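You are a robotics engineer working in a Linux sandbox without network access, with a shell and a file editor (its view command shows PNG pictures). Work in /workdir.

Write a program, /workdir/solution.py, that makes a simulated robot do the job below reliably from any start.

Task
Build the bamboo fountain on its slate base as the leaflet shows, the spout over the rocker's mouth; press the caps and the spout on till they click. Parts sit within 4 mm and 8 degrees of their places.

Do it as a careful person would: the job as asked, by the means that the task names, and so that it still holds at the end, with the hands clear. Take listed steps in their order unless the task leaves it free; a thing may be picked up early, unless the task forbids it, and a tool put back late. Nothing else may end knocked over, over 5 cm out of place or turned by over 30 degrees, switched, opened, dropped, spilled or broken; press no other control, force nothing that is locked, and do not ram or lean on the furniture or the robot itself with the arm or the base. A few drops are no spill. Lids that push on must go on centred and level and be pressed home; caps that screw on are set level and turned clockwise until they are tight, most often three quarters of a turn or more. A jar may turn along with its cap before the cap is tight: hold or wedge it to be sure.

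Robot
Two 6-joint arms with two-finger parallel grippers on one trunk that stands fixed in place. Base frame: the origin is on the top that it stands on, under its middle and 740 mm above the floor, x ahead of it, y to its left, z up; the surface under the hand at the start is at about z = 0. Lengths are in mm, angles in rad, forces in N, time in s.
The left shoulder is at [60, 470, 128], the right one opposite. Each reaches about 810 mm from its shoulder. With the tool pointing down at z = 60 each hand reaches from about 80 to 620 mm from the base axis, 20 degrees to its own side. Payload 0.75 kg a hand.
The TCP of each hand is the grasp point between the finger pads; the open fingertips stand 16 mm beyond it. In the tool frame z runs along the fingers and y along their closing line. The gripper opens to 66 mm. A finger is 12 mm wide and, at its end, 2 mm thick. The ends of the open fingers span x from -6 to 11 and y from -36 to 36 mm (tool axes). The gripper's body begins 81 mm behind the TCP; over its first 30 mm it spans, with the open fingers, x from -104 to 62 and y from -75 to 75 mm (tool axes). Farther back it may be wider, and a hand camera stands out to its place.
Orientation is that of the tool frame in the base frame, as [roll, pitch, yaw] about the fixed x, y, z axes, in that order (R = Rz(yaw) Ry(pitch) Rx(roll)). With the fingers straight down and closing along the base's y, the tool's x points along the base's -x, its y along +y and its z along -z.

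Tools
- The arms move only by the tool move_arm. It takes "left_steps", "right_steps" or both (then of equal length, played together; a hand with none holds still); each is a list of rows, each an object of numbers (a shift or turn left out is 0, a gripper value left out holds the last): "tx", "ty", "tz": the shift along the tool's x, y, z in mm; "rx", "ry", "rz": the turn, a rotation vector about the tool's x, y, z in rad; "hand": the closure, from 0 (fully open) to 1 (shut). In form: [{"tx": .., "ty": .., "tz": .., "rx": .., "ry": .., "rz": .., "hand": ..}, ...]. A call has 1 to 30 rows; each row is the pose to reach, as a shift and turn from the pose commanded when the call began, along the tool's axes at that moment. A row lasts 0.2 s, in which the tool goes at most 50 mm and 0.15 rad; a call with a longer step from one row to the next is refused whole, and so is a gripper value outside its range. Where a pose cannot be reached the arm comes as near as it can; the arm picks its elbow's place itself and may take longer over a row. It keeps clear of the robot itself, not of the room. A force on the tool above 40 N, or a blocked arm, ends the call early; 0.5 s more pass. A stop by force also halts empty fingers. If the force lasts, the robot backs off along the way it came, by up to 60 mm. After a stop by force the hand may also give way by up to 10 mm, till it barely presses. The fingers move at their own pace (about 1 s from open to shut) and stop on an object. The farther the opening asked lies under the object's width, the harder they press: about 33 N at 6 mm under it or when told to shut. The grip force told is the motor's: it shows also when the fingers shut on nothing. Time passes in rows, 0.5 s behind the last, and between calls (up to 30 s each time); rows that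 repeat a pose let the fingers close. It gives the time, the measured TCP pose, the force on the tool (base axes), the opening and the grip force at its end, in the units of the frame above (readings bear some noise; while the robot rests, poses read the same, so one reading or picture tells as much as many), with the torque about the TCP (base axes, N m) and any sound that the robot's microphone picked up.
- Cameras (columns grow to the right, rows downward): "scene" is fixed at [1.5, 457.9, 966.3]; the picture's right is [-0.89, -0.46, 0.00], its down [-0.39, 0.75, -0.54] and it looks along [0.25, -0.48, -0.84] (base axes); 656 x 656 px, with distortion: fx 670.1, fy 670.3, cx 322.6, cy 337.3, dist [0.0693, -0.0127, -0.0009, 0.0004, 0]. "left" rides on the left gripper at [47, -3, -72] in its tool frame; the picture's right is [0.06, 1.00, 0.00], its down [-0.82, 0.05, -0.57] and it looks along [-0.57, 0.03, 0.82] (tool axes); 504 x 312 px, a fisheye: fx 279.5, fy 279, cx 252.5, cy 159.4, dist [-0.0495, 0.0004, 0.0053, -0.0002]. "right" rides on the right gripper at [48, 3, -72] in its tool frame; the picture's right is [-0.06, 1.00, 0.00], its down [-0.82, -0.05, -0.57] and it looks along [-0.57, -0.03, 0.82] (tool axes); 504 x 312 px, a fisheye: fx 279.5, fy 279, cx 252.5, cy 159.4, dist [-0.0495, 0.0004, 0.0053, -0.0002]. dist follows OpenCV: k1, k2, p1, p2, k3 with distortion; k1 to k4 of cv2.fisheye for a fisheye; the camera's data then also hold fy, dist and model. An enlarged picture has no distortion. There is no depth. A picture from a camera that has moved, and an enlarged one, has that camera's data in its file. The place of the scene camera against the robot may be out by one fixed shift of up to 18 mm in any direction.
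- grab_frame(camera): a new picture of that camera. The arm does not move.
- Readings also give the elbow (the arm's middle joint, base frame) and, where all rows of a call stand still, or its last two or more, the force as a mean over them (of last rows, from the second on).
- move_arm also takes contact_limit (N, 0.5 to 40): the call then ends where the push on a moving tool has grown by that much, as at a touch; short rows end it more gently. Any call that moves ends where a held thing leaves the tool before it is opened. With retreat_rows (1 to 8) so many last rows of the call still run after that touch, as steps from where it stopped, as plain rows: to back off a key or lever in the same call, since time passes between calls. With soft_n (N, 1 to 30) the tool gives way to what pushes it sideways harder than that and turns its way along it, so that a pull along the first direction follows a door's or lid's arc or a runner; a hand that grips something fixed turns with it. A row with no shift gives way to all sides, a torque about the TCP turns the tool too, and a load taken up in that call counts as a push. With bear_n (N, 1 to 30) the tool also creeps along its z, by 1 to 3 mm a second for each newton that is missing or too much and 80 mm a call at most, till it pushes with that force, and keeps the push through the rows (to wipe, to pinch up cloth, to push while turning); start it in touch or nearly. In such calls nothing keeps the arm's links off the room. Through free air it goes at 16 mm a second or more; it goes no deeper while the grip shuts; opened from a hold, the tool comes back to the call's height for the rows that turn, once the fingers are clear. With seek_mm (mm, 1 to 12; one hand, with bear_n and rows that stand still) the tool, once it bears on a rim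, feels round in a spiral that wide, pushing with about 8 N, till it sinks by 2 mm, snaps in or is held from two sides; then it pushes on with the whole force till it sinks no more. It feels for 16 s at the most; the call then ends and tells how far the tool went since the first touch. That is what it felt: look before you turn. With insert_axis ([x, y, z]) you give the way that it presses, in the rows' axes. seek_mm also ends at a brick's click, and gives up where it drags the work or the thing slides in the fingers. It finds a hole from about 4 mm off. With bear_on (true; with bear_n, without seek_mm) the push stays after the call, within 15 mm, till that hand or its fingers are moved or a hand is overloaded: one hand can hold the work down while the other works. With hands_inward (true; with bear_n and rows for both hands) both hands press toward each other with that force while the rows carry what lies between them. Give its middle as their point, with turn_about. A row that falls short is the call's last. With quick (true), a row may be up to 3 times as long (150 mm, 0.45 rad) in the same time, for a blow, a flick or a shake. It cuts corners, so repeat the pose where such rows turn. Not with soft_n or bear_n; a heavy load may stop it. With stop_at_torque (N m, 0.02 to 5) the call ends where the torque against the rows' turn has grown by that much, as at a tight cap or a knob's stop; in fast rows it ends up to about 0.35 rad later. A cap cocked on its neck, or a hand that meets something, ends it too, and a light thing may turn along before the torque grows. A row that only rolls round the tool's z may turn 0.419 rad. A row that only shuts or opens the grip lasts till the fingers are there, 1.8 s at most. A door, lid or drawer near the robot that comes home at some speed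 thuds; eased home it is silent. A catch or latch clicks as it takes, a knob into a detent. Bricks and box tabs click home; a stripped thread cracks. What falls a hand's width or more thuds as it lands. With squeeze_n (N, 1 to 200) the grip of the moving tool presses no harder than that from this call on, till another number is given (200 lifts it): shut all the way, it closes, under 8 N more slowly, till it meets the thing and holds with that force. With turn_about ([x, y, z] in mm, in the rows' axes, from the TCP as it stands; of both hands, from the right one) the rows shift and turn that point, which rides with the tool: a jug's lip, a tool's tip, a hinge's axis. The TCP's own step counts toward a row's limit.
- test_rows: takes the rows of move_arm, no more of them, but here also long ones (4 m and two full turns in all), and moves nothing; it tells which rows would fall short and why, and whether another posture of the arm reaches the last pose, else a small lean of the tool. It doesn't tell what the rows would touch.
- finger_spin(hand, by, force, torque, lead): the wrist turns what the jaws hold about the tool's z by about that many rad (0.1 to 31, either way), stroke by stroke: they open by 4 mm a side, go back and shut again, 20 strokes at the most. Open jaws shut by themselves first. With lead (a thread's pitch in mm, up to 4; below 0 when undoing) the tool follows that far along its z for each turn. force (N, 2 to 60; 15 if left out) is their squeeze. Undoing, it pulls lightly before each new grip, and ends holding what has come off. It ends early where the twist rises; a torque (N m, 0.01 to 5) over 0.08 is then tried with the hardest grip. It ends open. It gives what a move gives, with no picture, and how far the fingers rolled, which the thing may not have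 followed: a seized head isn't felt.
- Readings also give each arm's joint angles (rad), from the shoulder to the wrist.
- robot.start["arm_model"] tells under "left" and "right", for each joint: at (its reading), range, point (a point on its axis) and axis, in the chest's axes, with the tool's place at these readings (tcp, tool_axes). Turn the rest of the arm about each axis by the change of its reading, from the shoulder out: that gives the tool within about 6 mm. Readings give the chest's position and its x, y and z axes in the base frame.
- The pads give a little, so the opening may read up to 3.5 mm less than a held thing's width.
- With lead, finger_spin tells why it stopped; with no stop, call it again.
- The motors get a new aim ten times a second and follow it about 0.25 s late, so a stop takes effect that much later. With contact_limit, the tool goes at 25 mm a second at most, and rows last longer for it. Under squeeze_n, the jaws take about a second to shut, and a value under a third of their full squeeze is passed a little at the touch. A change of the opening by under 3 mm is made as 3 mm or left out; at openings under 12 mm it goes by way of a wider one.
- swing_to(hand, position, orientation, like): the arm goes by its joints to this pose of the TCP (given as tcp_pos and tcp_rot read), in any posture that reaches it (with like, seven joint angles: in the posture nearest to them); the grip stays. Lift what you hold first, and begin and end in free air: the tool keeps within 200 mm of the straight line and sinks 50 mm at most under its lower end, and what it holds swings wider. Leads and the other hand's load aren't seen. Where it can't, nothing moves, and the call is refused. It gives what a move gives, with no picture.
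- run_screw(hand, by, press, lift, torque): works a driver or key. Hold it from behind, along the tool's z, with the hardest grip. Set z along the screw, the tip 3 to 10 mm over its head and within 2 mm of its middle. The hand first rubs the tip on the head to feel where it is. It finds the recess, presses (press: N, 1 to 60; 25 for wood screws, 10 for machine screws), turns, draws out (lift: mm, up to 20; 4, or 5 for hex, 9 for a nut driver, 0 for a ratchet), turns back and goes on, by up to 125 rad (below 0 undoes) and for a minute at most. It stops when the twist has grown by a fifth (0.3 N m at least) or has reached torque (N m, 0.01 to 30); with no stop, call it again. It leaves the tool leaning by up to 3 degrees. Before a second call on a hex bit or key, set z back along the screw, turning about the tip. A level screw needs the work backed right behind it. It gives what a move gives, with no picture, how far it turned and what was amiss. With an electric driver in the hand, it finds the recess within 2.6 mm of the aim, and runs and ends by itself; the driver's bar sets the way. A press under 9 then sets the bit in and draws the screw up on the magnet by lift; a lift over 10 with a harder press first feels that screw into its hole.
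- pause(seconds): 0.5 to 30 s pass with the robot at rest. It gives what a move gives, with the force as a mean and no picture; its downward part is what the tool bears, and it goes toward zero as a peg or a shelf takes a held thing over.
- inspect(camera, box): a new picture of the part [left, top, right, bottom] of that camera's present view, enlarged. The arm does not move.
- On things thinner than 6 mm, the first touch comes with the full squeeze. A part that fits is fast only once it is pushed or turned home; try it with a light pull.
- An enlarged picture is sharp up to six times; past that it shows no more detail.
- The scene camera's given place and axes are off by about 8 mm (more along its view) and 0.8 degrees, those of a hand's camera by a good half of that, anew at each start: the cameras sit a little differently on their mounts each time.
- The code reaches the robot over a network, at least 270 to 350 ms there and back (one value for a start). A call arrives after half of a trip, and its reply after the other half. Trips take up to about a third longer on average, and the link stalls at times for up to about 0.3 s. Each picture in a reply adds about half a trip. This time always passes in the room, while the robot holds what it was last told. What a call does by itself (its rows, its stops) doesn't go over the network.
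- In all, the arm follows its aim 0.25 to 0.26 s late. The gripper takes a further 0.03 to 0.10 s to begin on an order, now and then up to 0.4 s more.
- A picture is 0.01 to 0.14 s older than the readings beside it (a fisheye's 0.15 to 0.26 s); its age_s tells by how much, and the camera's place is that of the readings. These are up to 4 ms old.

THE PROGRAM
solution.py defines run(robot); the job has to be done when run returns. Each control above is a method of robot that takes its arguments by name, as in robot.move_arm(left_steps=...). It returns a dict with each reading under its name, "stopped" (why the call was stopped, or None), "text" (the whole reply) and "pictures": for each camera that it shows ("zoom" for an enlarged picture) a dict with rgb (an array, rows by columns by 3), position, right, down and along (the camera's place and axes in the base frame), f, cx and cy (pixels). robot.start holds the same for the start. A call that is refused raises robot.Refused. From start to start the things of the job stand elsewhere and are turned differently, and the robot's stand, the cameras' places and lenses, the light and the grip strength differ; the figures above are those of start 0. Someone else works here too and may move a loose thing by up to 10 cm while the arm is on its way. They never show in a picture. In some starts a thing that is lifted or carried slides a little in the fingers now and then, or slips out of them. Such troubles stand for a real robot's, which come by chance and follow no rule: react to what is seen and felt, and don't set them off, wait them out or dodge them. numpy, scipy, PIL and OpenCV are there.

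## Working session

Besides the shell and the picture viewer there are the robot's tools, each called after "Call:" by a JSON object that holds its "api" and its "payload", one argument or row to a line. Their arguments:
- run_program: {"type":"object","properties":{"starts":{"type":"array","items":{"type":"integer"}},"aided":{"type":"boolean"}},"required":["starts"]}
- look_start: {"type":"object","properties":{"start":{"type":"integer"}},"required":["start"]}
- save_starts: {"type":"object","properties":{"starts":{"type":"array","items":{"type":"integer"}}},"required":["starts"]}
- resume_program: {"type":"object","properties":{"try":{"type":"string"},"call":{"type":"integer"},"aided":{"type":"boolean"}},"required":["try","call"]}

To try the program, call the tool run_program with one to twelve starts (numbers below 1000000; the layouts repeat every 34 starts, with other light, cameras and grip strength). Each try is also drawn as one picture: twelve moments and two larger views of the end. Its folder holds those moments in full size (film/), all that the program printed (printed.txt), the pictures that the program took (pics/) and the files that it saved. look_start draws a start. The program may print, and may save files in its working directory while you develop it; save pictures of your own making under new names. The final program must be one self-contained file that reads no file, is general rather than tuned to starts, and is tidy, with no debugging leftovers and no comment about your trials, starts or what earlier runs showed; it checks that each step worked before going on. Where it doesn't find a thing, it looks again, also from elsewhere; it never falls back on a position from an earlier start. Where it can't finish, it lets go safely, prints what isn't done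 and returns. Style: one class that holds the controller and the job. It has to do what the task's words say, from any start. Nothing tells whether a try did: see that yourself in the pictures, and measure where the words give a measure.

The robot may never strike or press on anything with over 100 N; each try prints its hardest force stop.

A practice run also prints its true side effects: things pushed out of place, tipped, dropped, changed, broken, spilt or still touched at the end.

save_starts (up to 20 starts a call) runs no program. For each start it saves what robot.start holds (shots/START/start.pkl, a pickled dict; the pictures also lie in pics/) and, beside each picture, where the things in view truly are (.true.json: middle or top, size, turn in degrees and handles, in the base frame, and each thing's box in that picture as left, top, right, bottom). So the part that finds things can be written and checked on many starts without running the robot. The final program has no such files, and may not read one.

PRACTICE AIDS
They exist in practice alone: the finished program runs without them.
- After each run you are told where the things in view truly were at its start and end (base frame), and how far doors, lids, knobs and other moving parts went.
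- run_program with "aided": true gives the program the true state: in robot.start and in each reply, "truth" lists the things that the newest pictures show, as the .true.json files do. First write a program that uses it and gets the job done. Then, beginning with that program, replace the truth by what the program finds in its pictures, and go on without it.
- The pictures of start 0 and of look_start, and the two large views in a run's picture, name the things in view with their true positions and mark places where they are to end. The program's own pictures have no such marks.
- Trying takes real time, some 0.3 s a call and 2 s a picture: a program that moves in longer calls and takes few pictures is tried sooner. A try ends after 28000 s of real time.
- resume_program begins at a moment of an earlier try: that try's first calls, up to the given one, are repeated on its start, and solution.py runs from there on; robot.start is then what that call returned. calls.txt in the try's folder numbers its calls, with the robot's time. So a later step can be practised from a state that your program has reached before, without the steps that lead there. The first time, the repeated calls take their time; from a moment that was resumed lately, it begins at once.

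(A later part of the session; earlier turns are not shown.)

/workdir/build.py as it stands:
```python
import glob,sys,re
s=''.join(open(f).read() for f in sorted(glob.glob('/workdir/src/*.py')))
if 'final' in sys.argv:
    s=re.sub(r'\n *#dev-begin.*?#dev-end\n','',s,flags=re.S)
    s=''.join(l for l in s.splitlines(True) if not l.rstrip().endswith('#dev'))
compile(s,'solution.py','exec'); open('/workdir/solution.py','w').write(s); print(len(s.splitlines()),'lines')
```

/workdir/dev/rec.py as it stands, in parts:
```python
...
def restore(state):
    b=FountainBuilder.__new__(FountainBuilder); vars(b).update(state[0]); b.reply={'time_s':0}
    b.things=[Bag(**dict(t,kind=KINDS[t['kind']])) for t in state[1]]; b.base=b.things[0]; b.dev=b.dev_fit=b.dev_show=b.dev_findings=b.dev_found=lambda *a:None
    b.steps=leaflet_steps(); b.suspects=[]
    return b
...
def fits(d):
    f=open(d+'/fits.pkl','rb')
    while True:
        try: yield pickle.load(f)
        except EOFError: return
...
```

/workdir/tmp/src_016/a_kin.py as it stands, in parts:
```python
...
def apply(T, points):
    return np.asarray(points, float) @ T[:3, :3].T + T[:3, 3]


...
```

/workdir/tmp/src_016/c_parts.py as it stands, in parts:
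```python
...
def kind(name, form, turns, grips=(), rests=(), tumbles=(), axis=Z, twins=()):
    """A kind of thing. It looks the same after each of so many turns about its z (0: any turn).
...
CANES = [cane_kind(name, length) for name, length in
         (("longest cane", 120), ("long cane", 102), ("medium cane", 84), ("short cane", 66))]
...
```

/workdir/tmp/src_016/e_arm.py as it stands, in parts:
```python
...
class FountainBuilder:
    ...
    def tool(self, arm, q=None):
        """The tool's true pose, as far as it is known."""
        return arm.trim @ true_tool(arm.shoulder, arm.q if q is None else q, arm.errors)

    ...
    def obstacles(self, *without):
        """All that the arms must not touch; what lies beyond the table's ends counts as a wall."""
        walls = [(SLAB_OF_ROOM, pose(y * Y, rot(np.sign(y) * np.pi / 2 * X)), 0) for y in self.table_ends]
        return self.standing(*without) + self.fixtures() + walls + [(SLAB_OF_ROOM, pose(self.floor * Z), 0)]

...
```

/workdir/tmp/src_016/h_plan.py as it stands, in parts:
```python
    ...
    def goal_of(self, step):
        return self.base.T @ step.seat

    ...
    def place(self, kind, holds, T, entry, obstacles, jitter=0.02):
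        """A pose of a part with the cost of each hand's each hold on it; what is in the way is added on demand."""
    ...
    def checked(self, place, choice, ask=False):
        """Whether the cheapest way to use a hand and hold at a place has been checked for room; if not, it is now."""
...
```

```bash
cd /workdir && cat src/a_kin.py src/b_solid.py; cat dev/mock.py dev/ed.py dev/sum.sh dev/feas.py
```

```text
import itertools
from types import SimpleNamespace as Bag

import cv2
import numpy as np
from scipy.spatial import ConvexHull

# ---------------------------------------------------------------- rigid motions

X, Y, Z = np.eye(3)


def unit(v):
    return np.asarray(v, float) / max(np.linalg.norm(v), 1e-12)


def rot(vector):
    """Rotation matrix of a rotation vector."""
    return cv2.Rodrigues(np.asarray(vector, float))[0]


def rotvec(R):
    """Rotation vector of a rotation matrix."""
    s = 0.5 * np.array([R[2, 1] - R[1, 2], R[0, 2] - R[2, 0], R[1, 0] - R[0, 1]])
    sine, cosine = np.linalg.norm(s), (R[0, 0] + R[1, 1] + R[2, 2] - 1) / 2
    if cosine < -0.99:
        return cv2.Rodrigues(np.ascontiguousarray(R[:3, :3]))[0].ravel()
    return s if sine < 1e-9 else s * np.arctan2(sine, cosine) / sine


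def pose(p=(0, 0, 0), R=None):
    T = np.eye(4)
    T[:3, 3] = p
    if R is not None:
        T[:3, :3] = R
    return T


def inv(T):
    return pose(-T[:3, :3].T @ T[:3, 3], T[:3, :3].T)


def apply(T, points):
    return np.asarray(points, float) @ T[:3, :3].T + T[:3, 3]


def twist(v):
    """Pose of a shift v[:3] and a turn v[3:]."""
    return pose(v[:3], rot(v[3:]))


def untwist(T):
    return np.concatenate([T[:3, 3], rotvec(T)])


def backed(tool, distance):
    return tool @ pose(-distance * Z)


def raised(T, height):
    return pose(height * Z) @ T


def nudged(T, v, about):
    """A pose after a shift v[:3] and a turn v[3:] about a point, in the outer frame."""
    return pose(about) @ twist(v) @ pose(-about) @ T


def spin(angle):
    return pose(R=rot(angle * Z))


def angle_between(a, b):
    return np.arccos(np.clip(unit(a) @ unit(b), -1, 1))


def camera_pose(picture):
    u, _, v = np.linalg.svd(np.array([picture["right"], picture["down"], picture["along"]]).T)
    return pose(picture["position"], u @ v)


# ---------------------------------------------------------------- the arms

UPPER_ARM, UPPER_BEND = np.hypot(60, 300), np.arctan2(60, 300)
FOREARM, HAND, SPAN = 300.0, 199.7, 66.0
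PAD, TIP = np.array([3.5, 0, 9]), np.array([4.2, 0, 16])
FLANGE = np.array([[0.0, 0, 1], [0, 1, 0], [-1, 0, 0]])
JOINT_LOW = np.array([-2.6, -1.1, 0.42, -2.0, 0.2, -2.95])
JOINT_HIGH = np.array([2.6, 1.16, 2.85, 2.0, 2.1, 2.95])
STICTION = np.array([4.7, 10.5, 7, 0.7, 0.8, 4]) * 1e-3  # rad by which a joint trails its command
SAG = np.array([0, 2.9, 2.0, 20, 13, 0]) * 1e-3  # rad per N m of the arm's weight
GIVE = np.array([14, 3.3, 3.3, 30, 14, 50]) * 1e-3  # rad per N m of load


def chain(shoulder, q):
    """Poses of the upper arm, the forearm and the tool at the joint angles q, with the joints' axes and pivots."""
    waist = rot(q[0] * Z)
    upper = waist @ rot(q[1] * Y)
    elbow = shoulder + upper @ [60, 0, 300]
    lower = waist @ rot((q[1] + q[2] - np.pi / 2) * Y)
    fore = lower @ rot(q[3] * X)
    wrist = elbow + FOREARM * fore[:, 0]
    hand = fore @ rot(q[4] * Y) @ rot(q[5] * X)
    return Bag(upper=pose(shoulder, upper), lower=pose(elbow, lower), tool=pose(wrist + HAND * hand[:, 0], hand @ FLANGE),
               axes=np.array([Z, waist[:, 1], waist[:, 1], fore[:, 0], fore[:, 1], hand[:, 0]]),
               pivots=np.array([shoulder, shoulder, elbow, wrist, wrist, wrist]))


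def forward(shoulder, q):
    return chain(shoulder, q).tool


def backward(shoulder, T):
    """Joint angles (elbow up, wrist bent forward) for one or many tool poses; NaN out of reach."""
    w = T[..., :3, 3] - HAND * T[..., :3, 2] - shoulder
    cosine = ((w ** 2).sum(-1) - UPPER_ARM ** 2 - FOREARM ** 2) / (2 * UPPER_ARM * FOREARM)
    bend = np.arccos(np.where(np.abs(cosine) < 1, cosine, np.nan))
    inner = np.arctan2(FOREARM * np.sin(bend), UPPER_ARM + FOREARM * np.cos(bend))
    q0 = np.arctan2(w[..., 1], w[..., 0])
    q1 = np.arctan2(np.hypot(w[..., 0], w[..., 1]), w[..., 2]) - inner - UPPER_BEND
    q2 = bend + UPPER_BEND
    along = np.stack([np.cos(q0) * np.sin(q1 + q2), np.sin(q0) * np.sin(q1 + q2), np.cos(q1 + q2)], -1)
    across = np.stack([-np.sin(q0), np.cos(q0), 0 * q0], -1)
    M = np.stack([along, across, np.cross(along, across)], -2) @ T[..., :3, :3] @ FLANGE.T
    return np.stack([q0, q1, q2, np.arctan2(M[..., 1, 0], -M[..., 2, 0]),
                     np.arccos(np.clip(M[..., 0, 0], -1, 1)), np.arctan2(M[..., 0, 1], M[..., 0, 2])], -1)


def within_limits(q, slack=0.0):
    """Whether postures keep to the joints' ranges, with the wrist well in front of the waist's axis."""
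    ahead = UPPER_ARM * np.sin(q[..., 1] + UPPER_BEND) + FOREARM * np.sin(q[..., 1] + q[..., 2])
    return ((q > JOINT_LOW - slack) & (q < JOINT_HIGH + slack)).all(-1) & (ahead > 70 - 400 * slack)


def awkwardness(q):
    """Cost of a posture: it grows toward the joints' limits and is infinite beyond them."""
    room = np.minimum(q - JOINT_LOW, JOINT_HIGH - q)
    cost = (np.maximum(1 - room / 0.25, 0) ** 2).sum(-1) + 0.12 * q[..., 3] ** 2 + 0.02 * q[..., 5] ** 2
    return np.where(within_limits(q), cost, np.inf)


def torques(links, point, force):
    """Joint torques, in N m, of a force that acts at a point."""
    return (links.axes * np.cross(point - links.pivots, force)).sum(1) * 1e-3


def weight_torques(q):
    links = chain(np.zeros(3), q)
    elbow, wrist = links.pivots[2:4]
    masses = ((0.8, 0.7 * elbow, 2), (0.75, 0.4 * elbow + 0.6 * wrist, 3), (0.85, apply(links.tool, [-8, 0, 70 - HAND]), 6))
    levers = links.axes[:, 1::-1] * [1, -1]
    return sum(9.81e-3 * mass * (levers * (point - links.pivots)[:, :2]).sum(1) * (np.arange(6) < joints)
               for mass, point, joints in masses)


# An arm's errors: joint offsets, joint flex, the stand's shift and tilt, the camera's shift and turn.
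ARM_ERRORS = np.hstack([[0.045] * 6, [0.001, 0.004, 0.005, 0.015, 0.015, 0.001], [25, 25, 2], [0.005] * 2, [4, 4, 7], [0.01] * 3])
CAMERA_SEAT = np.array([48.0, 0, -72])
GAZE = 0.45  # rad from the fingers' line to the middle of what the hand camera sees past them


def stand(shoulder, errors):
    return pose(shoulder) @ twist(np.append(errors[12:17], 0))


def bending(q, errors):
    return errors[:6] + errors[6:12] * weight_torques(q)


def true_tool(shoulder, q, errors):
    return stand(shoulder, errors) @ forward(np.zeros(3), q + bending(q, errors))


def true_camera(tool, lens, errors):
    return tool @ nudged(lens, errors[17:], CAMERA_SEAT)


def derivative(function, x, scales):
    """Rates at which a pose, in its own frame, changes with each of its parameters."""
    undo = inv(function(x))
    return np.array([untwist(undo @ function(x + h * e)) / h for h, e in zip(1e-3 * scales, np.eye(len(x)))]).T


def stride(a, b):
    """Length of a move between two postures, in mm of the tool's travel or its like in turning."""
    change = untwist(inv(forward(np.zeros(3), a)) @ forward(np.zeros(3), b))
    return max(np.linalg.norm(change[:3]), 300 * np.linalg.norm(change[3:]), 200 * np.abs(b - a).max())


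def subdivided(path, step):
    postures = [path[0]]
    for a, b in zip(path, path[1:]):
        postures += list(np.linspace(a, b, int(stride(a, b) / step) + 2)[1:])
    return np.array(postures)


def paced(path, pace):
    """Postures along a path, one for each row, that ease in and out and lie at most pace apart."""
    postures = subdivided(path, 15)
    lengths = np.cumsum([0] + [stride(a, b) + 1e-6 for a, b in zip(postures, postures[1:])])
    for count in itertools.count(1):
        speeds = np.minimum(np.minimum(np.arange(count) + 1, np.arange(count, 0, -1)), 3) / 3
        if speeds.sum() * pace >= lengths[-1]:
            stops = np.cumsum(speeds) / speeds.sum() * lengths[-1]
            return np.array([np.interp(stops, lengths, joint) for joint in postures.T]).T


# ---------------------------------------------------------------- shapes

def circle(radius, z=0.0, x=0.0, y=0.0, count=40):
    a = np.arange(count) * 2 * np.pi / count
    return np.stack([x + radius * np.cos(a), y + radius * np.sin(a), np.full(count, float(z))], 1)


def oblong(length, width, z, x=0.0, y=0.0):
    return np.array([[x + i * length / 2, y + j * width / 2, z] for i, j in ((1, 1), (-1, 1), (-1, -1), (1, -1))])


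def lathe(*profile):
    """Corner points of a convex body of revolution, from its (radius, height) pairs."""
    return np.vstack([circle(r, z) for r, z in profile])


def block(xs, ys, zs):
    return np.array(list(itertools.product(xs, ys, zs)), float)


def cut(points, normal, through):
    """Corner points of what is left of a convex body behind a plane."""
    side = (points - through) @ unit(normal)
    faces = ConvexHull(points).simplices
    a, b = faces.ravel(), np.roll(faces, 1, 1).ravel()
    crossing = side[a] * side[b] < 0
    a, b = a[crossing], b[crossing]
    share = (side[a] / (side[a] - side[b]))[:, None]
    return np.vstack([points[side <= 0], points[a] + share * (points[b] - points[a])])


def bounded(points, **fields):
    centre = (points.max(0) + points.min(0)) / 2
    return Bag(points=points, centre=centre, half=points.max(0) - centre,
               radius=np.linalg.norm(points - centre, axis=1).max(), **fields)


def shape(bodies, marks=(), colour=None, spacing=2.0):
    """A union of convex bodies, with sampled edges. A mark is a closed line on the surface and its normals."""
    solids, edges = [], []
    for index, points in enumerate(bodies):
        hull = ConvexHull(points)
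        normals = hull.equations[:, :3]
        for face, others in enumerate(hull.neighbors):
            for corner, other in enumerate(others):
                cosine = normals[face] @ normals[other]
                if other > face and cosine < 0.99999:
                    a, b = points[np.delete(hull.simplices[face], corner)]
                    edges.append((a, b, normals[face], normals[other], cosine < 0.4, index))
        solids.append(bounded(points[hull.vertices], planes=np.unique(hull.equations.round(4), axis=0),
                              faces=points[hull.simplices]))
    for line, normals in marks:
        edges += [(a, b, n, n, True, -1) for a, b, n in zip(line, np.roll(line, -1, 0), np.broadcast_to(normals, line.shape))]
    samples = []
    for a, b, n1, n2, sharp, index in edges:
        length = np.linalg.norm(b - a)
        count = max(1, round(length / spacing))
        samples += [(a + (b - a) * (k + 0.5) / count, (b - a) / max(length, 1e-9), n1, n2, sharp, index, length / count)
                    for k in range(count)]
    fields = dict(zip(("at", "along", "n1", "n2", "sharp", "owner", "length"), map(np.array, zip(*samples))))
    form = bounded(np.vstack([solid.points for solid in solids]), solids=solids, colour=colour, **fields)
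    scatter = form.centre + form.half * np.random.default_rng(0).uniform(-1, 1, (2500, 3))
    inside = distance(form, scatter, 1.0) < -0.6
    form.filling, form.volume = scatter[inside][:300], inside.mean() * 8 * form.half.prod()
    return form


def distance(form, points, limit):
    """How far points in a shape's frame lie outside it at least, up to a limit."""
    gaps = np.full(len(points), float(limit))
    for solid in form.solids:
        near = np.flatnonzero((np.abs(points - solid.centre) < solid.half + limit).all(1))
        if len(near):
            gaps[near] = np.minimum(gaps[near], (points[near] @ solid.planes[:, :3].T + solid.planes[:, 3]).max(1))
    return gaps


def skin(form, spacing):
    """Points spread over the surface of a shape, its corners first."""
    points = [form.points]
    for a, b, c in np.vstack([solid.faces for solid in form.solids]):
        count = int(1.5 * max(np.linalg.norm([a - b, b - c, c - a], axis=1)) / spacing) + 1
        i, j = np.triu_indices(count + 1)
        points.append((np.outer(i, a) + np.outer(j - i, b) + np.outer(count - j, c)) / count)
    points = np.vstack(points)
    points = points[distance(form, points, 1.0) > -0.5]
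    return points[np.unique(np.floor(points / spacing), axis=0, return_index=True)[1]]


def clearance(points, margins, things, limit):
    """The least gap, up to a limit, between points with margins round them and things given as (shape, pose, margin)."""
    least, reach = limit, limit + np.max(margins)
    low, high = points.min(0), points.max(0)
    for form, T, margin in things:
        centre, half = apply(T, form.centre), np.abs(T[:3, :3]) @ form.half + reach + margin
        if (centre + half > low).all() and (centre - half < high).all():
            gaps = distance(form, (points - T[:3, 3]) @ T[:3, :3], reach + margin)
            least = min(least, (gaps - margins).min() - margin)
    return least


def pierce(solid, eye, rays, grow=0.0):
    """Where each ray from the eye enters a solid, in ray lengths; infinite where it misses."""
    entry = np.full(len(rays), np.inf)
    to_centre = solid.centre - eye
    miss = to_centre @ to_centre - np.maximum(rays @ to_centre, 0) ** 2 / (rays ** 2).sum(1)
    near = np.flatnonzero(miss < (solid.radius + 2 * abs(grow)) ** 2)
    if len(near):
        slope = rays[near] @ solid.planes[:, :3].T + 1e-12
        t = (grow - solid.planes[:, :3] @ eye - solid.planes[:, 3]) / slope
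        first, last = np.where(slope < 0, t, -np.inf).max(1), np.where(slope > 0, t, np.inf).min(1)
        entry[near] = np.where((first < last) & (first > 0), first, np.inf)
    return entry
"""mock.py first last [v] [odd] [jit]: planner + control flow on synthetic layouts, perfect sight"""
from rec import *
from lay import layout
import traceback
NAMES={'catch bowl':BOWL,'knocking stone':STONE,'forked post':POST,'bamboo rocker':ROCKER,'bamboo column':COLUMN,'corded collar':COLLAR,'fence rail':RAIL,'post cap':CAP,'bamboo spout':SPOUT,**{c.name:c for c in CANES}}
CYL=shape([lathe((103,-50),(115,76))],spacing=50)
class Fake:
    class Refused(Exception): pass
    def __init__(s,start,rng): s.start=start; s.rng=rng; s.t=0; s.calls=0; s.tests=0
    def bind(s,b): s.b=b; s.c={a.side:forward(a.shoulder,a.q) for a in b.arms}; s.q={a.side:a.q for a in b.arms}; s.op={a.side:66 for a in b.arms}; s.worst=(99,'')
    def reply(s,text=''):
        r=dict(text=text,stopped=None,time_s=s.t); s.calls+=1
        for a in s.b.arms:
            T=forward(a.shoulder,s.q[a.side])
            r.update({a.side+'_'+k:v for k,v in {'tcp_pos':T[:3,3],'tcp_rot':[np.arctan2(T[2,1],T[2,2]),-np.arcsin(T[2,0]),np.arctan2(T[1,0],T[0,0])],'joint angles':np.insert(s.q[a.side]*a.signs,2,0),'opening':s.op[a.side],'force':[0,0,0],'finger_force':0}.items()})
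        return r
    def barred(s,a,T): return clearance(apply(T,hand_points(s.op[a.side])[0]),0,[(CYL,pose(a.shoulder*[1,1,0]),0)],5)<0
    def test_rows(s,**k):
        (n,rows),=k.items(); a=s.b.arms[n[0]=='r']; s.tests+=1
        bad=[str(i+1) for i,r in enumerate(rows) if s.barred(a,s.c[a.side]@twist(np.array([r[k] for k in ROW_KEYS])))]
        return dict(text='would fall short: row %s (row 8)'%', '.join(bad) if bad else 'every row is in reach')
    def swing_to(s,**k): return s.reply()
    def move_arm(s,**k):
        (n,rows),=k.items(); b=s.b; a=b.arms[n[0]=='r']; T0=P=s.c[a.side]; text=''
        who=[f.name for f in traceback.extract_stack()[-6:-2]]
        for r in rows:
            T=T0@twist(np.array([r[k] for k in ROW_KEYS])); d=untwist(inv(P)@T); P=T; s.t+=.2
            if np.linalg.norm(d[:3])>50 or np.linalg.norm(d[3:])>.15: raise s.Refused('step %s %s'%(d,who))
            if s.barred(a,T): s.b.log.append('BARRED %s'%who)
            c=backward(a.shoulder,T); q=s.q[a.side]; aim=c+SAG*weight_torques(c); s.q[a.side]=q=np.clip(q,aim-STICTION,aim+STICTION)
            if 'hand' in r: s.op[a.side]=66*(1-r['hand']) if r['hand']<1 or 'touch' in who else b.width-1.5
            if not {'press','touch','drag'}&set(who) and (who[-1]!='grip' or s.op[a.side]==66):
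                g=b.gap(a,q,s.op[a.side],b.standing(b.target)+b.fixtures()+b.obstacles()[-1:]+b.arm_bodies(b.other(a)),5)
                if g<s.worst[0] and g>-40: s.worst=(round(float(g),1),b.target and b.target.kind.name,"/".join(who[1:]))
        s.c[a.side]=T; s.t+=.8
        return s.reply('heard: snap' if 'push' in who else '')
class Mock(FountainBuilder):
    target=None
    def dev(s,*a):
        t=' '.join(str(round(float(k),2) if isinstance(k,(float,np.floating)) else k) for k in a)
        if a[0] in('SETBACK',) or a[0]=='PLAN' and (not isinstance(a[3],str) or a[5]>4): s.log.append(t.split(' pad')[0].replace('PLAN ',''))
        if 'v' in sys.argv and a[0][0]!=' ': print('%.0f'%time.process_time(),t)
    def dev_move(s,*a): pass
    def dev_reply(s,*a): pass
    def survey(s): s.wake(); s.floor=0
    def locate(s,part,T,*a,**k): return T
    def locate_load(s,arm): return True
    def close_views(s,*a): return [0]
    def drag(s,p): s.log.append('DRAG '+p.kind.name); FountainBuilder.drag(s,p)
    def check_table(s): return True
    def bring(s,c): s.target=c.part; s.width=c.hold.width; FountainBuilder.bring(s,c)
def make(n):
    rng=np.random.default_rng(n); L=n%20; r=Fake(pickle.load(open(f'/workdir/shots/{L}/start.pkl','rb')),rng); b=Mock(r); r.bind(b); b.log=[]
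    for a in b.arms: a.errors=rng.normal(size=23)*np.hstack([[.025]*6,[0,.002,.002,.005,.005,0],[3,3,0,0,0],[0]*6])
    T=layout(L); base=[t['centre'] for t in T if t['name']=='slate base'] or [[357,-20]]
    b.base=Bag(kind=BASE,T=pose([base[0][0]-7,base[0][1],0])@spin(-np.pi/2),built=True); y0=base[0][1]
    b.table_ends=np.array([y0-650,y0+650.]).clip([-900,530],[-530,900])
    c={t['name']:np.array(t['centre'])*[1,1,0] for t in T}; u=unit(c['longest cane']-c['long cane']); v=np.cross(Z,u)
    H=pose(c['medium cane']-23*u-35*v,np.column_stack([u,v,Z]))
    b.things=[b.base,Bag(kind=LEAFLET,T=pose([base[0][0]+222,y0-110,0]),built=False),Bag(kind=HOLDER,T=H,built=False)]
    if 'short cane' not in c: T.append(dict(name='short cane',centre=[200,200,33],tilt=0,yaw=0))
    for t in sorted(T,key=lambda t:-(t['name'] in NAMES and NAMES[t['name']].form.radius)):
        k=NAMES.get(t['name'])
        if not k: continue
        p=np.array(t['centre'])*[1,1,0]
        if is_cane(k) and k is not CANES[-1]: b.things.append(Bag(kind=k,T=pose(p+6*Z),built=False)); continue
        rest=resting(k.form,np.eye(3)); lev=22*(t['centre'][2]==36)
        if t['tilt']==90: rest=k.rests[rng.integers(1,3)] if k is SPOUT else k.rests[2]@spin(rng.uniform(0,np.pi)*(n>=20 and rng.random()<.5 or L in(4,7)))
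        if 'odd' in sys.argv and rng.random()<.2: rest=rng.choice(k.rests+k.tumbles); b.log.append('odd %s %s'%(k.name,rest[2,:3].round(1)))
        for i in range(2000):
            U=pose(p+lev*Z+rng.normal(size=3)*[1,1,0]*(25*(n>=20)+i/20))@spin(np.radians(t['yaw']) if n<20 and not t['tilt'] else rng.uniform(0,7))@rest
            P=apply(U,k.skin)
            if lev or clearance(P,0,b.standing()+b.fixtures(),12)>=(12 if n>=20 else 3) and P[:,1].max()<b.table_ends[1]-60: break
        b.things.append(Bag(kind=k,T=U,built=False))
    return r,b
if __name__=='__main__':
  import io,contextlib
  for n in range(int(sys.argv[1]),int(sys.argv[2])):
    r,b=make(n); t=time.time(); o=io.StringIO()
    with contextlib.redirect_stdout(sys.stdout if 'v' in sys.argv else o): b.build()
    import itertools as it
    left=[s.kind.name for s in b.steps if not s.part]
    print(n,'FAIL '+left[0]+str([apply(p.T,p.kind.form.centre).round() for p in b.loose_parts() if p.kind.name==left[0]]) if left else 'ok','%.0fs'%(time.time()-t),r.tests,r.worst,'; '.join(k for k,_ in it.groupby(b.log)).replace('  ',' ')[:420],flush=True)
import glob
def rep(a,b,n=1):
    hits=[f for f in sorted(glob.glob('/workdir/src/*.py')) if a in open(f).read()]
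    assert len(hits)==1,(hits,a)
    s=open(hits[0]).read(); assert n==0 or s.count(a)==n,(s.count(a),a); open(hits[0],'w').write(s.replace(a,b))
def func(name,new):
    """replace a whole function or method"""
    import re
    for f in sorted(glob.glob('/workdir/src/*.py')):
        L=open(f).read().split('\n')
        for i,l in enumerate(L):
            m=re.match(r'( *)def %s\('%name,l)
            if m and len(m[1])==len(new.lstrip('\n'))-len(new.lstrip()) or m and not new:
                j=i+1
                while j<len(L) and (not L[j].strip() or L[j].startswith(m[1]+' ')): j+=1
                while not L[j-1].strip(): j-=1
                if not new:
                    while not L[i-1].strip(): i-=1
                open(f,'w').write('\n'.join(L[:i]+(new.strip('\n').split('\n') if new else [])+L[j:])); return
    raise KeyError(name)
#!/bin/bash
for d in /workdir/runs/$1_start${2:-*}; do echo "== $(basename $d) $(tail -1 $d/log.txt | cut -c1-16)"; grep -E "SETBACK|FIND AGAIN|reply|NOTE|PLAN [a-z ]* \[|calibrated" $d/log.txt | grep -v "heard: snap" | sed -E 's/(calibrated [a-z]* \[[^]]*\]).*/\1/; s/ pad .*//' | cut -c1-${3:-170}; done
"""feas.py n: share of sampled resting places with no grip (empty base, no neighbours)"""
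from mock import *
LEFT=['forked post','short cane','fence rail','bamboo spout']
def cases(reps,kinds=None):
  for L in range(20):
    r,b=make(L); b.floor=0; b.allowed=lambda *a:True; rng=np.random.default_rng(L)
    b.things=b.things[:3]; T=layout(L)
    for t in T:
        if t['name'] not in NAMES or t['name'].endswith('cane') and t['name']!='short cane': continue
        for _ in range(reps):
            names=[n for n in NAMES if (n in LEFT)==(t['name'] in LEFT) and (n in LEFT or not n.endswith('cane'))]
            k=NAMES[names[rng.integers(len(names))]]
            b.things[1].T=pose(b.base.T[:3,3]+[rng.uniform(197,245),rng.uniform(-135,20),0])@spin(rng.normal()*.05)
            rest=k.rests[rng.integers(1,3)] if k is SPOUT else k.rests[2] if k is POST else resting(k.form,np.eye(3))
            for i in range(300):
                U=pose(np.array(t['centre'])*[1,1,0]+rng.normal(size=3)*[1,1,0]*(15+i/10))@spin(rng.uniform(0,7))@rest; P=apply(U,k.skin)
                if clearance(P,0,b.standing()+b.fixtures(),14)>=14 and P[:,1].max()<b.table_ends[1]-60: break
            if kinds and k.name not in kinds: continue
            p=Bag(kind=k,T=U,built=False); b.things.append(p)
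            yield L,r,b,p
            b.things.pop()
if __name__=='__main__':
  n={}
  for L,r,b,p in cases(int(sys.argv[1]),sys.argv[2:]):
    c=b.taking_cost(p,b.obstacles(p)); n.setdefault(p.kind.name,[]).append(c)
    if np.isinf(c): print(L,p.kind.name,apply(p.T,p.kind.form.centre).round(),'base',b.base.T[:2,3].round(),'leaf',b.things[1].T[:2,3].round(),'axis',(p.T[:3,:3]@p.kind.axis).round(2),flush=True)
  for k,v in n.items(): print(k,len(v),np.isinf(v).sum(),np.percentile(np.minimum(v,9),[50,90,97]).round(1))
```

```bash
cd /workdir && cat src/d_vision.py; cat dev/t14.py dev/rec.py dev/lf.py; grep -E "PLAN|SETBACK|RESULT|FIND|found short" runs/016_start34/log.txt | cut -c1-220 | head -30
```

```text
# ---------------------------------------------------------------- fitting shapes to pictures

# Log red/green, log blue/green and log green against the table's: their means and deviations.
COLOURS = {"table": ((0, 0, -0.1), (0.04, 0.04, 0.4)),
           "bamboo": ((0.335, -0.43, -0.35), (0.06, 0.105, 0.55)),
           "glaze": ((-0.28, 0.185, -0.5), (0.135, 0.06, 0.5)),
           "stone": ((0.18, 0.09, -0.15), (0.04, 0.04, 0.42)),
           "paper": ((0.17, 0.08, 0.0), (0.04, 0.05, 0.3)),
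           "cord": ((0.175, 0.13, -1.15), (0.032, 0.036, 0.3)),
           "wood": ((0.385, -0.055, -0.95), (0.08, 0.11, 0.5)),
           "slate": ((0.11, 0.185, -0.75), (0.04, 0.045, 0.42))}
TONES = np.float32([[0.3, 0.45, 0.25], [1.9, -1.9, 0], [0.8, 0.8, -1.6]])


def tints(rgb):
    logs = np.log(cv2.GaussianBlur(rgb.astype(np.float32), (0, 0), 0.8) + 6)
    return logs @ np.float32([[1, -1, 0], [0, -1, 1], [0, 1, 0]]).T


def colour_map(view, colour):
    """How much each pixel of a view looks like a colour, in percent."""
    if colour not in view.maps:
        mean, deviation = np.float32(COLOURS[colour])
        misfit = (np.maximum(tints(view.rgb) - view.balance, np.float32([-0.4, -0.6, -1.5])) - mean) ** 2 @ deviation ** -2
        view.maps[colour] = (0.5 + 12500 / (125 + misfit * misfit * misfit)).astype(np.uint8)
    return view.maps[colour]


def make_view(picture, camera, balance, robot):
    """An enlarged picture with its camera's pose and, in the camera's frame, the robot's bodies.

    Its tones are brightness and two colour channels in linear light; shadows on the table don't show in the latter."""
    light = cv2.GaussianBlur((picture["rgb"] / np.float32(255 * np.exp([balance[0], 0, balance[1]]))) ** 2, (0, 0), 0.8)
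    return Bag(rgb=picture["rgb"], tones=light @ TONES.T, f=picture["f"], centre=np.array([picture["cx"], picture["cy"]]) - 0.35,
               size=np.array(picture["rgb"].shape[1::-1]), camera=camera, balance=balance, maps={},
               robot=[(form, inv(camera) @ T, margin) for form, T, margin in robot])


def project(view, points):
    """Pixels of points given in the camera's frame."""
    return points[..., :2] / np.maximum(points[..., 2:], 1.0) * view.f + view.centre


def hidden(points, eye, things):
    """Which points lie behind one of the things, each given as (shape, pose, margin)."""
    behind = np.zeros(len(points), bool)
    for form, T, margin in things:
        rays, origin = (points - eye) @ T[:3, :3], apply(inv(T), eye)
        to_centre = form.centre - origin
        miss = to_centre @ to_centre - (rays @ to_centre) ** 2 / (rays ** 2).sum(1)
        if (miss < (form.radius + margin) ** 2).any():
            for solid in form.solids:
                behind |= pierce(solid, origin, rays, margin) < 1
    return behind


def outline(view, camera, form, T, things=()):
    """The edge samples of a shape that a view shows."""
    M = inv(camera) @ T
    eye = inv(M)[:3, 3]
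    rays = form.at - eye
    f1, f2 = -(rays * form.n1).sum(1), -(rays * form.n2).sum(1)
    rim = (f1 > 0) != (f2 > 0)
    slant = np.minimum(f1, f2) / np.linalg.norm(rays, axis=1)
    keep = np.flatnonzero(rim | (form.sharp & (slant > 0.12)))
    local = apply(M, form.at[keep])
    pixels = project(view, local)
    keep = keep[(local[:, 2] > 15) & (pixels > 4).all(1) & (pixels < view.size - 5).all(1)]
    covered, backed = np.zeros((2, len(keep)), bool)
    for index, solid in enumerate(form.solids):
        entry = np.where(form.owner[keep] == index, np.inf, pierce(solid, eye, rays[keep], -0.03))
        covered |= entry < 1
        backed |= np.isfinite(entry)
    whole = (~covered).sum()
    covered |= hidden(apply(T, form.at[keep]), camera[:3, 3], things) | hidden(apply(M, form.at[keep]), np.zeros(3), view.robot)
    keep, backed = keep[~covered], backed[~covered]
    at = form.at[keep]
    local = apply(M, at)
    pixels = project(view, local)
    tangent = (project(view, apply(M, at + 0.1 * form.along[keep])) - pixels) * 10
    scale = np.linalg.norm(tangent, axis=1) + 1e-9
    normal = tangent[:, ::-1] * [1, -1] / scale[:, None]
    outward = project(view, apply(M, at + 0.1 * (form.n1[keep] + form.n2[keep]))) - pixels
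    normal[(normal * outward).sum(1) < 0] *= -1
    return Bag(at=at, pixels=pixels, normal=normal, outer=rim[keep] & ~backed, mark=form.owner[keep] < 0,
               span=scale * form.length[keep], zoom=view.f / np.maximum(local[:, 2], 1), index=keep,
               shown=len(keep) / max(whole, 1))


def lookup(image, pixels):
    pixels = pixels.astype(np.float32)
    return cv2.remap(image, pixels[..., 0], pixels[..., 1], cv2.INTER_LINEAR, borderMode=cv2.BORDER_REPLICATE)


def find_edges(view, line, reach, colour):
    """Adds to an outline the picture's edges across each sample: their offsets and strengths."""
    step = max(0.5, reach / 40)
    offsets = np.arange(-reach - 2, reach + 2.01, step)
    across = line.pixels[:, None] + offsets[None, :, None] * line.normal[:, None]
    beside = line.normal[:, None, ::-1] * [1.2, -1.2]
    profile = sum(lookup(view.tones, across + k * beside) for k in (-1, 0, 1)) / 3
    slope = np.linalg.norm(profile[:, 2:] - profile[:, :-2], axis=2) / (2 * step)
    slope = cv2.GaussianBlur(slope, (5, 1), 0.5 / step)
    left, mid, right = slope[:, :-2], slope[:, 1:-1], slope[:, 2:]
    contrast = mid / (profile[:, 2:-2, 0] + 0.01) ** 0.8
    strength = np.where((mid > left) & (mid >= right) & (contrast > 0.03), contrast ** 2 / (contrast ** 2 + 0.08 ** 2), 0)
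    if colour:
        likeness = colour_map(view, colour)
        shift = 2.5 * line.normal[:, None]
        inside, outside = (lookup(likeness, across[:, 2:-2] + k * shift) / 100 for k in (-1, 1))
        strength = strength * np.where(line.outer[:, None], (0.15 + 0.85 * inside) * (1 - 0.75 * outside), 0.7)
    place = offsets[2:-2] + step * 0.5 * (left - right) / np.minimum(left - 2 * mid + right, -1e-9)
    best = np.argsort(-strength, axis=1)[:, :4]
    line.strength = np.take_along_axis(strength, best, 1)
    line.offset = np.where(line.strength > 0, np.take_along_axis(place, best, 1), 0)


def fit(pairs, poses, spread, reaches, start=None):
    """Fits parameters so that shapes' edges meet the edges in pictures.

    pairs lists (view, shape, things that may hide it); poses(x) gives a (camera pose, shape pose) for each;
    spread is the prior covariance of x about zero; reaches are the search widths in mm, round by round."""
    prior = np.linalg.inv(spread)
    x = np.zeros(len(prior)) if start is None else np.array(start, float)
    steps = 1e-3 * np.sqrt(np.diag(spread))

    def relative(values):
        return [inv(camera) @ T for camera, T in poses(values)]

    for reach in reaches:
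        lines = [outline(view, camera, form, T, things) for (view, form, things), (camera, T) in zip(pairs, poses(x))]
        undo = [inv(M) for M in relative(x)]
        rates = np.array([[untwist(M @ U) / h for M, U in zip(relative(x + h * e), undo)]
                          for h, e in zip(steps, np.eye(len(x)))])
        for (view, form, _), line in zip(pairs, lines):
            line.match = line.seen = 0.0
            if len(line.at):
                line.reach = np.clip(reach * np.median(line.zoom), 3, 70)
                find_edges(view, line, line.reach, form.colour)
        for width in (0.6, 0.45, 0.35, 0.27, 0.22):
            information, pull = prior.copy(), -prior @ x
            for k, ((view, _, _), line, M) in enumerate(zip(pairs, lines, relative(x))):
                if not len(line.at):
                    continue
                local = apply(M, line.at)
                depth = np.maximum(local[:, 2:], 10)
                gaps = line.offset - ((project(view, local) - line.pixels) * line.normal).sum(1)[:, None]
                blur = max(width * line.reach, 0.7)
                votes = line.strength * np.exp(-0.5 * (gaps / blur) ** 2)
                total = votes.sum(1)
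                line.gap = (votes * gaps).sum(1) / (total + 1e-9)
                trust = total / (total + 0.25) * np.where(line.outer | line.mark, 1, 0.3)
                error = 0.3 ** 2 + (0.15 * line.zoom) ** 2 + (0.25 * blur) ** 2
                line.weight = trust * line.span / np.maximum(12, 8 * line.zoom) / error
                push = np.hstack([line.normal, -(line.normal * local[:, :2]).sum(1)[:, None] / depth]) * view.f / depth
                J = np.hstack([push, np.cross(local, push)]) @ rates[:, k].T
                information += J.T @ (J * line.weight[:, None])
                pull += J.T @ (line.weight * line.gap)
                near = np.abs(gaps) < np.maximum(1.2, 0.6 * line.zoom)[:, None]
                counted = line.span * (line.outer | line.mark)
                line.seen = (counted / line.zoom).sum()
                line.match = counted @ np.minimum((line.strength * near).max(1) / 0.2, 1) / (counted.sum() + 1e-9)
            x += np.linalg.solve(information, pull)
    return Bag(x=x, spread=np.linalg.inv(information), lines=lines, poses=poses(x), strain=np.sqrt(x @ prior @ x))


def spread_of(*deviations):
    return np.diag(np.hstack(deviations).astype(float) ** 2)


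def visible(view, camera, points, things):
    """Pixels of points, and which of them the view shows."""
    local = apply(inv(camera), points)
    pixels = project(view, local)
    shown = (local[:, 2] > 15) & (pixels > 2).all(1) & (pixels < view.size - 3).all(1)
    if shown.any():
        shown[shown] = ~(hidden(points[shown], camera[:3, 3], things) | hidden(local[shown], np.zeros(3), view.robot))
    return pixels, shown


def filled(view, camera, form, T, things):
    """The share of a shape that a view shows, and how much of that has the shape's colour."""
    pixels, shown = visible(view, camera, apply(T, form.filling), things)
    return shown.mean(), lookup(colour_map(view, form.colour), pixels[shown][None]).mean() / 100 if shown.any() else 0.0


def convincing(match, fill):
    """Whether enough of a shape's edges and colour show for it to be there."""
    return match > 0.62 and fill > 0.4 and match + fill > 1.25


def on_level(view, pixel, height):
    """The point at a height that a pixel shows, or None."""
    ray = view.camera[:3, :3] @ np.append((pixel - view.centre) / view.f, 1)
    return view.camera[:3, 3] + ray * (height - view.camera[2, 3]) / ray[2] if ray[2] < -0.2 else None


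def silhouettes(view, bodies):
    """A mask of bodies whose poses are given in the camera's frame."""
    mask = np.zeros(view.rgb.shape[:2], np.uint8)
    for form, T, _ in bodies:
        for solid in form.solids:
            local = apply(T, solid.points)
            if local[:, 2].min() > 10:
                cv2.fillConvexPoly(mask, cv2.convexHull(project(view, local).round().astype(np.int32)), 1)
    return cv2.dilate(mask, np.ones((5, 5), np.uint8))


def blobs(view, colour, things):
    """Patches of a colour on the table or a board that no known thing explains, with the picture's votes for that colour."""
    bodies = [(form, inv(view.camera) @ T, margin) for form, T, margin in things]
    boards = silhouettes(view, [body for body in bodies if body[0].colour in ("wood", "slate")])
    votes = 0.016 * colour_map(view, colour).astype(np.float32) - 0.6
    votes[silhouettes(view, view.robot + [body for body in bodies if body[0].colour in (colour, "paper")]) > 0] = 0
    mask = cv2.morphologyEx((votes > 0).astype(np.uint8), cv2.MORPH_OPEN, np.ones((3, 3), np.uint8))
    _, labels, boxes, middles = cv2.connectedComponentsWithStats(cv2.dilate(mask, np.ones((3, 3), np.uint8)))
    ground = cv2.erode(((colour_map(view, "table") > 50) | (boards > 0)).astype(np.uint8), np.ones((5, 5), np.uint8))
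    grounded = np.unique(labels[cv2.dilate(ground, np.ones((17, 17), np.uint8)) > 0])
    return [Bag(votes=votes, corner=boxes[k, :2], size=boxes[k, 2:4], area=boxes[k, 4], middle=middles[k]) for k in grounded if k]


def best_cover(view, blob, form, T):
    """Slides a shape's silhouette over a blob; gives the area explained in mm2, its share of the silhouette, and the pose."""
    middle = apply(T, form.centre)
    centre = apply(inv(view.camera), middle)
    corners = [project(view, apply(inv(view.camera) @ T, solid.points)) for solid in form.solids]
    low, high = np.vstack(corners).min(0), np.vstack(corners).max(0)
    if (high - low).max() > 3 * view.size.max():
        return 0, 0, T
    zoom = view.f / centre[2]
    step = zoom * max(2.5, form.volume ** (1 / 3) / 15)
    low = low - 3 * step
    mask = np.zeros(((high - low)[::-1] / step).astype(int) + 4, np.float32)
    for points in corners:
        cv2.fillConvexPoly(mask, cv2.convexHull(((points - low) / step * 16).astype(np.int32)), 1, shift=4)
    rim = cv2.dilate(mask, np.ones((5, 5), np.uint8)) - mask
    border = np.maximum(np.array(mask.shape[::-1]) - blob.size // step, 0) + 5
    corner = blob.corner - border * step
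    votes = cv2.warpAffine(blob.votes, np.float32([[step, 0, corner[0]], [0, step, corner[1]]]),
                           tuple(map(int, blob.size // step + 2 * border)), flags=cv2.WARP_INVERSE_MAP)
    scores = cv2.matchTemplate(np.dstack([votes, np.maximum(votes, 0)]), np.dstack([mask, -rim]), cv2.TM_CCORR)
    _, score, _, place = cv2.minMaxLoc(scores)
    spot = on_level(view, project(view, centre) + corner + step * np.array(place) - low, middle[2])
    if spot is None:
        return 0, 0, T
    return score * (step / zoom) ** 2, score / mask.sum(), pose(spot - middle) @ T
from rec import *
E=list(fits('/workdir/runs/015_start14'))
for e in (E[0],E[-1]):
    b=restore(e['state']); b.allowed=lambda *a:True
    sp=[t for t in b.things if t.kind is SPOUT][0]
    for a in b.arms: a.trim=np.eye(4)
    print(sp.T.round(2))
    fixed=b.obstacles(*b.loose_parts())
    print('cost', b.taking_cost(sp,fixed), b.taking_cost(sp,fixed+b.built_before(SPOUT)), beside(b.base,sp))
    pl=b.place(SPOUT,SPOUT.holds,sp.T,15,b.obstacles(sp))
    print(np.isfinite(pl.best).sum())
    for c in np.argsort(pl.best)[:40]:
        if not np.isfinite(pl.best[c]): break
        arm,hold=b.arms[c//len(pl.holds)],pl.holds[c%len(pl.holds)]
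        tool=sp.T@hold.tool; q=b.posture(arm,tool)
        names=[t.kind.name for t in b.things if t is not sp]+['pl','pl','mast','w','w','floor']
        g=[] if q is None else [(n,round(float(b.gap(arm,q,39,[o],5)),1)) for n,o in zip(names,b.obstacles(sp))]
        print(arm.side,pl.best[c].round(2),apply(hold.tool,PAD).round(),tool[:3,2].round(2),tool[:3,1].round(2),b.room_at(arm,tool,30,40,b.obstacles(sp)),[k for k in g if k[1]<3])
from util import *
import os,time,json
os.system('python /workdir/build.py >/dev/null') if 'nobuild' not in sys.argv else 0
G={}; exec(compile(open('/workdir/solution.py').read(),'/workdir/solution.py','exec'),G); globals().update({k:v for k,v in G.items() if k[0]!='_'})
KINDS={k.name:k for k in CANES+[POST,ROCKER,SPOUT,COLUMN,COLLAR,CAP,BOWL,STONE,RAIL,BASE,HOLDER,LEAFLET]}
def restore(state):
    b=FountainBuilder.__new__(FountainBuilder); vars(b).update(state[0]); b.reply={'time_s':0}
    b.things=[Bag(**dict(t,kind=KINDS[t['kind']])) for t in state[1]]; b.base=b.things[0]; b.dev=b.dev_fit=b.dev_show=b.dev_findings=b.dev_found=lambda *a:None
    b.steps=leaflet_steps(); b.suspects=[]
    return b
def mkviews(d,vs):
    pics=sorted(glob.glob(d+'/pics/*_zoom.png'),key=lambda p:int(os.path.basename(p).split('_')[0])); views=[]
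    forms=[PLINTH, MAST, UPPER_LINK, LOWER_LINK, WRIST, PALM, FINGERTIP, FINGER_ROOT]
    for v in vs:
        v=dict(v)
        if 'number' in v: v['rgb']=cv2.imread(pics[v['number']-1])[:,:,::-1].copy(); v['robot']=[(forms[i],T,m) for i,T,m in v['robot']]
        else: v['rgb']=cv2.imdecode(v['rgb'],1)
        views.append(make_view(v,v['camera'],v['balance'],v['robot'])); views[-1].arm=v['arm']
    return views
def get(f):
    state,kinds,vs=pickle.load(open(f,'rb'))
    return restore(state),[KINDS[k] for k in kinds],mkviews(os.path.dirname(f),vs)
def fits(d):
    f=open(d+'/fits.pkl','rb')
    while True:
        try: yield pickle.load(f)
        except EOFError: return
def drawn(v,things=()):
    im=v.rgb.copy()
    for c,L in (((255,255,0),v.robot),((255,0,255),[(t.kind.form,inv(v.camera)@t.T,0) for t in things])):
      for f,T,m in L:
        for s in f.solids:
            P=apply(T,s.points)
            if P[:,2].min()>10: cv2.polylines(im,[cv2.convexHull(project(v,P).round().astype(np.int32))],True,c,1)
    return im
def desc(f): return '%-13s'%f.kind.name+str(np.round(apply(f.T,f.kind.form.centre)))+str(np.round(f.T[:3,2],2))+' fill %.2f match %.2f shown %.1f worth %.0f'%(f.fill,f.match,f.shown,f.worth)
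if __name__=='__main__':
    b,kinds,views=get(sys.argv[1]); F=[]
    b.dev_findings=F.append; b.dev_found=lambda f:print('FOUND',desc(f))
    import cProfile,pstats; p=cProfile.Profile(); p.enable()
    b.recognise([k for k in kinds if not k.holds],views); print([k.name for k in b.recognise([k for k in kinds if k.holds],views)])
    p.disable()
    if 'prof' in sys.argv: pstats.Stats(p).sort_stats('tottime').print_stats(8)
    for f in [f for L in F for f in L if any(a in f.kind.name for a in sys.argv[2:])][:12]: print(desc(f))
    sheet([drawn(v,b.things) for v in views][:24],6,size=330)
import pickle,glob,numpy as np,sys
sys.argv.append('nobuild')
from rec import *
for d in sorted(glob.glob('/workdir/runs/016_start*')):
    f=sorted(glob.glob(d+'/search*.pkl'))
    if not f: continue
    (st,th),_,_=pickle.load(open(f[0],'rb'))
    b=[t['T'] for t in th if t['kind']=='slate base'][0]; l=[t['T'] for t in th if t['kind']=='leaflet']
    print(d[-12:], b[:2,3].round(), [(t[:3,3]-b[:3,3]).round() for t in l],[np.degrees(np.arctan2(t[1,0],t[0,0])).round() for t in l], st['table_ends'])
[ 462.4 c  49] found short cane [162.9 310.6  36.1] z [ 0.01 -0.06  1.  ] fill 0.86 match 0.78 shown 4.0
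[ 462.4 c  50] PLAN short cane left [ 418. -170.    6.] cost 5.88 pad [ 0.  0. 52.] z [ 0.747  0.456 -0.484] [ 0.748 -0.437 -0.5  ] 30 30
[ 480.2 c  51] FIND AGAIN ['holder', 'longest cane', 'long cane', 'medium cane'] [327.309 159.58   -0.228]
[ 535.7 c  58] PLAN short cane left [280. 421.   6.] cost 7.68 pad [ 0.  0. 52.] z [ 0.342  0.616 -0.71 ] [-0.648  0.102 -0.755] 30 30
[ 593.6 c  61] RESULT short cane [-554.212  -78.305    4.521] [4.105 0.019] False
[ 593.6 c  64] PLAN post left [534. 442.  14.] cost 0.66 pad [ 0.  0. 72.] z [ 0.22  -0.127 -0.967] [ 0.273 -0.003 -0.962] 46 46
[ 640.2 c  67] RESULT post [-574.5    174.732   15.064] [1.464 0.188] False
[ 666.7 c  69] RESULT short cane [-606.266  -80.637    5.982] [10.01  0.38] False
[ 691.6 c  72] RESULT short cane [-628.053  -36.055    6.813] [6.007 0.018] False
[ 691.6 c  75] SETBACK no hand can get at the short cane
[ 701.0 c  77] SETBACK no hand can get at the short cane
[ 708.0 c  79] SETBACK no hand can get at the short cane
[ 708.0 c  80] SETBACK no hand can get at the short cane
[ 708.0 c  82] SETBACK no hand can get at the short cane
[ 708.0 c  84] SETBACK no hand can get at the short cane
[ 708.0 c  86] SETBACK no hand can get at the short cane
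```

```bash
cd /workdir/dev && cat > t15.py <<'EOF'
from rec import *
E=list(fits('/workdir/runs/016_start34'))
for i,e in enumerate(E):
    t=e['state'][1][e['part']]; print(i,e['n'],e['who'],t['kind'],t['T'][:3,3].round(),e['held'])
e=[e for e in E if e['state'][1][e['part']]['kind']=='post'][0]
b=restore(e['state']); b.allowed=lambda *a:True; b.dev=lambda *a:print(*a)
for t in b.things: print(t.kind.name,apply(t.T,t.kind.form.centre).round(),t.T[:3,2].round(2))
print(b.table_ends)
sp=[t for t in b.things if t.kind is CANES[-1]][0]
for a in b.arms: a.trim=np.eye(4)
k=sp.kind
for name,T,entry in (('src',sp.T,15),('goal',b.goal_of(b.steps[0]),16),('hole0',b.goal_of(b.steps[3]),16)):
    pl=b.place(k,k.holds,T,entry,b.obstacles(sp)); raw=pl.best.copy()
    for c in range(len(raw)):
        while not b.checked(pl,c): pass
    print(name)
    for c in np.flatnonzero(np.isfinite(raw)):
        h=k.holds[c%len(k.holds)]; print('  ',c//len(k.holds),h.tool[:3,2].round(2),raw[c].round(2),pl.best[c].round(2))
EOF
OMP_NUM_THREADS=1 python t15.py
```

```text
0 28 locate short cane [162. 313.   3.] [False, False]
1 30 locate short cane [163. 310.   3.] [False, False]
2 31 locate_load short cane [163. 308.   2.] [True, False]
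3 32 locate_load short cane [163. 308.   2.] [True, False]
4 33 locate short cane [280. 421.   6.] [False, False]
5 34 locate post [447. 275.  14.] [False, False]
6 35 locate_load post [448. 276.  14.] [True, False]
7 36 locate_load post [448. 276.  14.] [True, False]
8 37 locate post [535. 442.  16.] [False, False]
9 38 locate short cane [281. 425.   5.] [False, False]
10 39 locate short cane [281. 480.   5.] [False, False]
11 40 locate short cane [279. 477.   6.] [False, False]
12 41 locate short cane [330. 498.   6.] [False, False]
slate base [ 356. -130.   79.] [-0.  0.  1.]
leaflet [675. -89. 132.] [0.   0.01 1.  ]
column [ 284. -478.   50.] [-0. -0.  1.]
rocker [ 474. -457.   15.] [ 0. -0.  1.]
post [403. 302.  14.] [-0.85  0.52  0.  ]
post [518. 238.  13.] [0.49 0.87 0.01]
stone [ 662. -422.   19.] [-0.02 -0.    1.  ]
spout [ 144. -117.   12.] [0.56 0.83 0.01]
bowl [ 318. -652.   15.] [-0. -0.  1.]
cap [ 149. -238.   11.] [ 0. -0.  1.]
collar [ 231. -242.    7.] [ 0.01 -0.02  1.  ]
rail [133.  83.   6.] [ 0. -0.  1.]
cap [ 367. -432.   11.] [-0.   -0.01  1.  ]
short cane [314. 420.   7.] [ 0.99 -0.14  0.06]
holder [329. 160.  10.] [0. 0. 1.]
longest cane [293. 229.  65.] [-0. -0.  1.]
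long cane [293. 137.  56.] [-0.  0.  1.]
medium cane [293. 183.  47.] [0. 0. 1.]
[-790.  530.]
src
   0 [0.97 0.   0.26] 0.45 inf
   0 [ 1.  0. -0.] 0.39 inf
   0 [ 0.97  0.   -0.26] 0.28 inf
   0 [ 0.87  0.   -0.5 ] 0.25 inf
   0 [ 0.71  0.   -0.71] 0.29 inf
   0 [-0.71  0.   -0.71] 1.7 inf
   0 [-0.87  0.   -0.5 ] 1.49 inf
   0 [-0.97  0.   -0.26] 1.28 inf
   0 [-1.  0. -0.] 1.25 inf
   0 [-0.97  0.    0.26] 1.29 inf
   0 [-0.87  0.    0.5 ] 2.03 inf
goal
   1 [ 0.97  0.   -0.26] 1.14 1.16
   1 [ 0.87  0.   -0.5 ] 0.77 0.77
   1 [ 0.71  0.   -0.71] 0.48 0.48
   1 [ 0.5   0.   -0.87] 0.16 0.16
   1 [ 0.26  0.   -0.97] 0.05 0.05
   1 [ 0.  0. -1.] 0.01 0.01
   1 [-0.26  0.   -0.97] 0.04 0.04
   1 [-0.5   0.   -0.87] 0.18 0.18
   1 [-0.71  0.   -0.71] 0.38 0.39
   1 [-0.87  0.   -0.5 ] 0.68 0.68
hole0
   0 [ 0.97  0.   -0.26] 1.38 inf
   0 [ 0.87  0.   -0.5 ] 0.8 1.65
   0 [ 0.71  0.   -0.71] 0.34 inf
   0 [-0.71  0.   -0.71] 0.53 inf
   0 [-0.87  0.   -0.5 ] 0.83 inf
   1 [ 0.97  0.   -0.26] 1.15 1.16
   1 [ 0.87  0.   -0.5 ] 0.77 0.77
   1 [ 0.71  0.   -0.71] 0.47 0.47
   1 [ 0.5   0.   -0.87] 0.16 0.16
   1 [ 0.26  0.   -0.97] 0.05 0.05
   1 [ 0.  0. -1.] 0.01 0.01
   1 [-0.26  0.   -0.97] 0.05 0.05
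   1 [-0.5   0.   -0.87] 0.19 0.19
   1 [-0.71  0.   -0.71] 0.41 0.41
   1 [-0.87  0.   -0.5 ] 0.69 0.72
```

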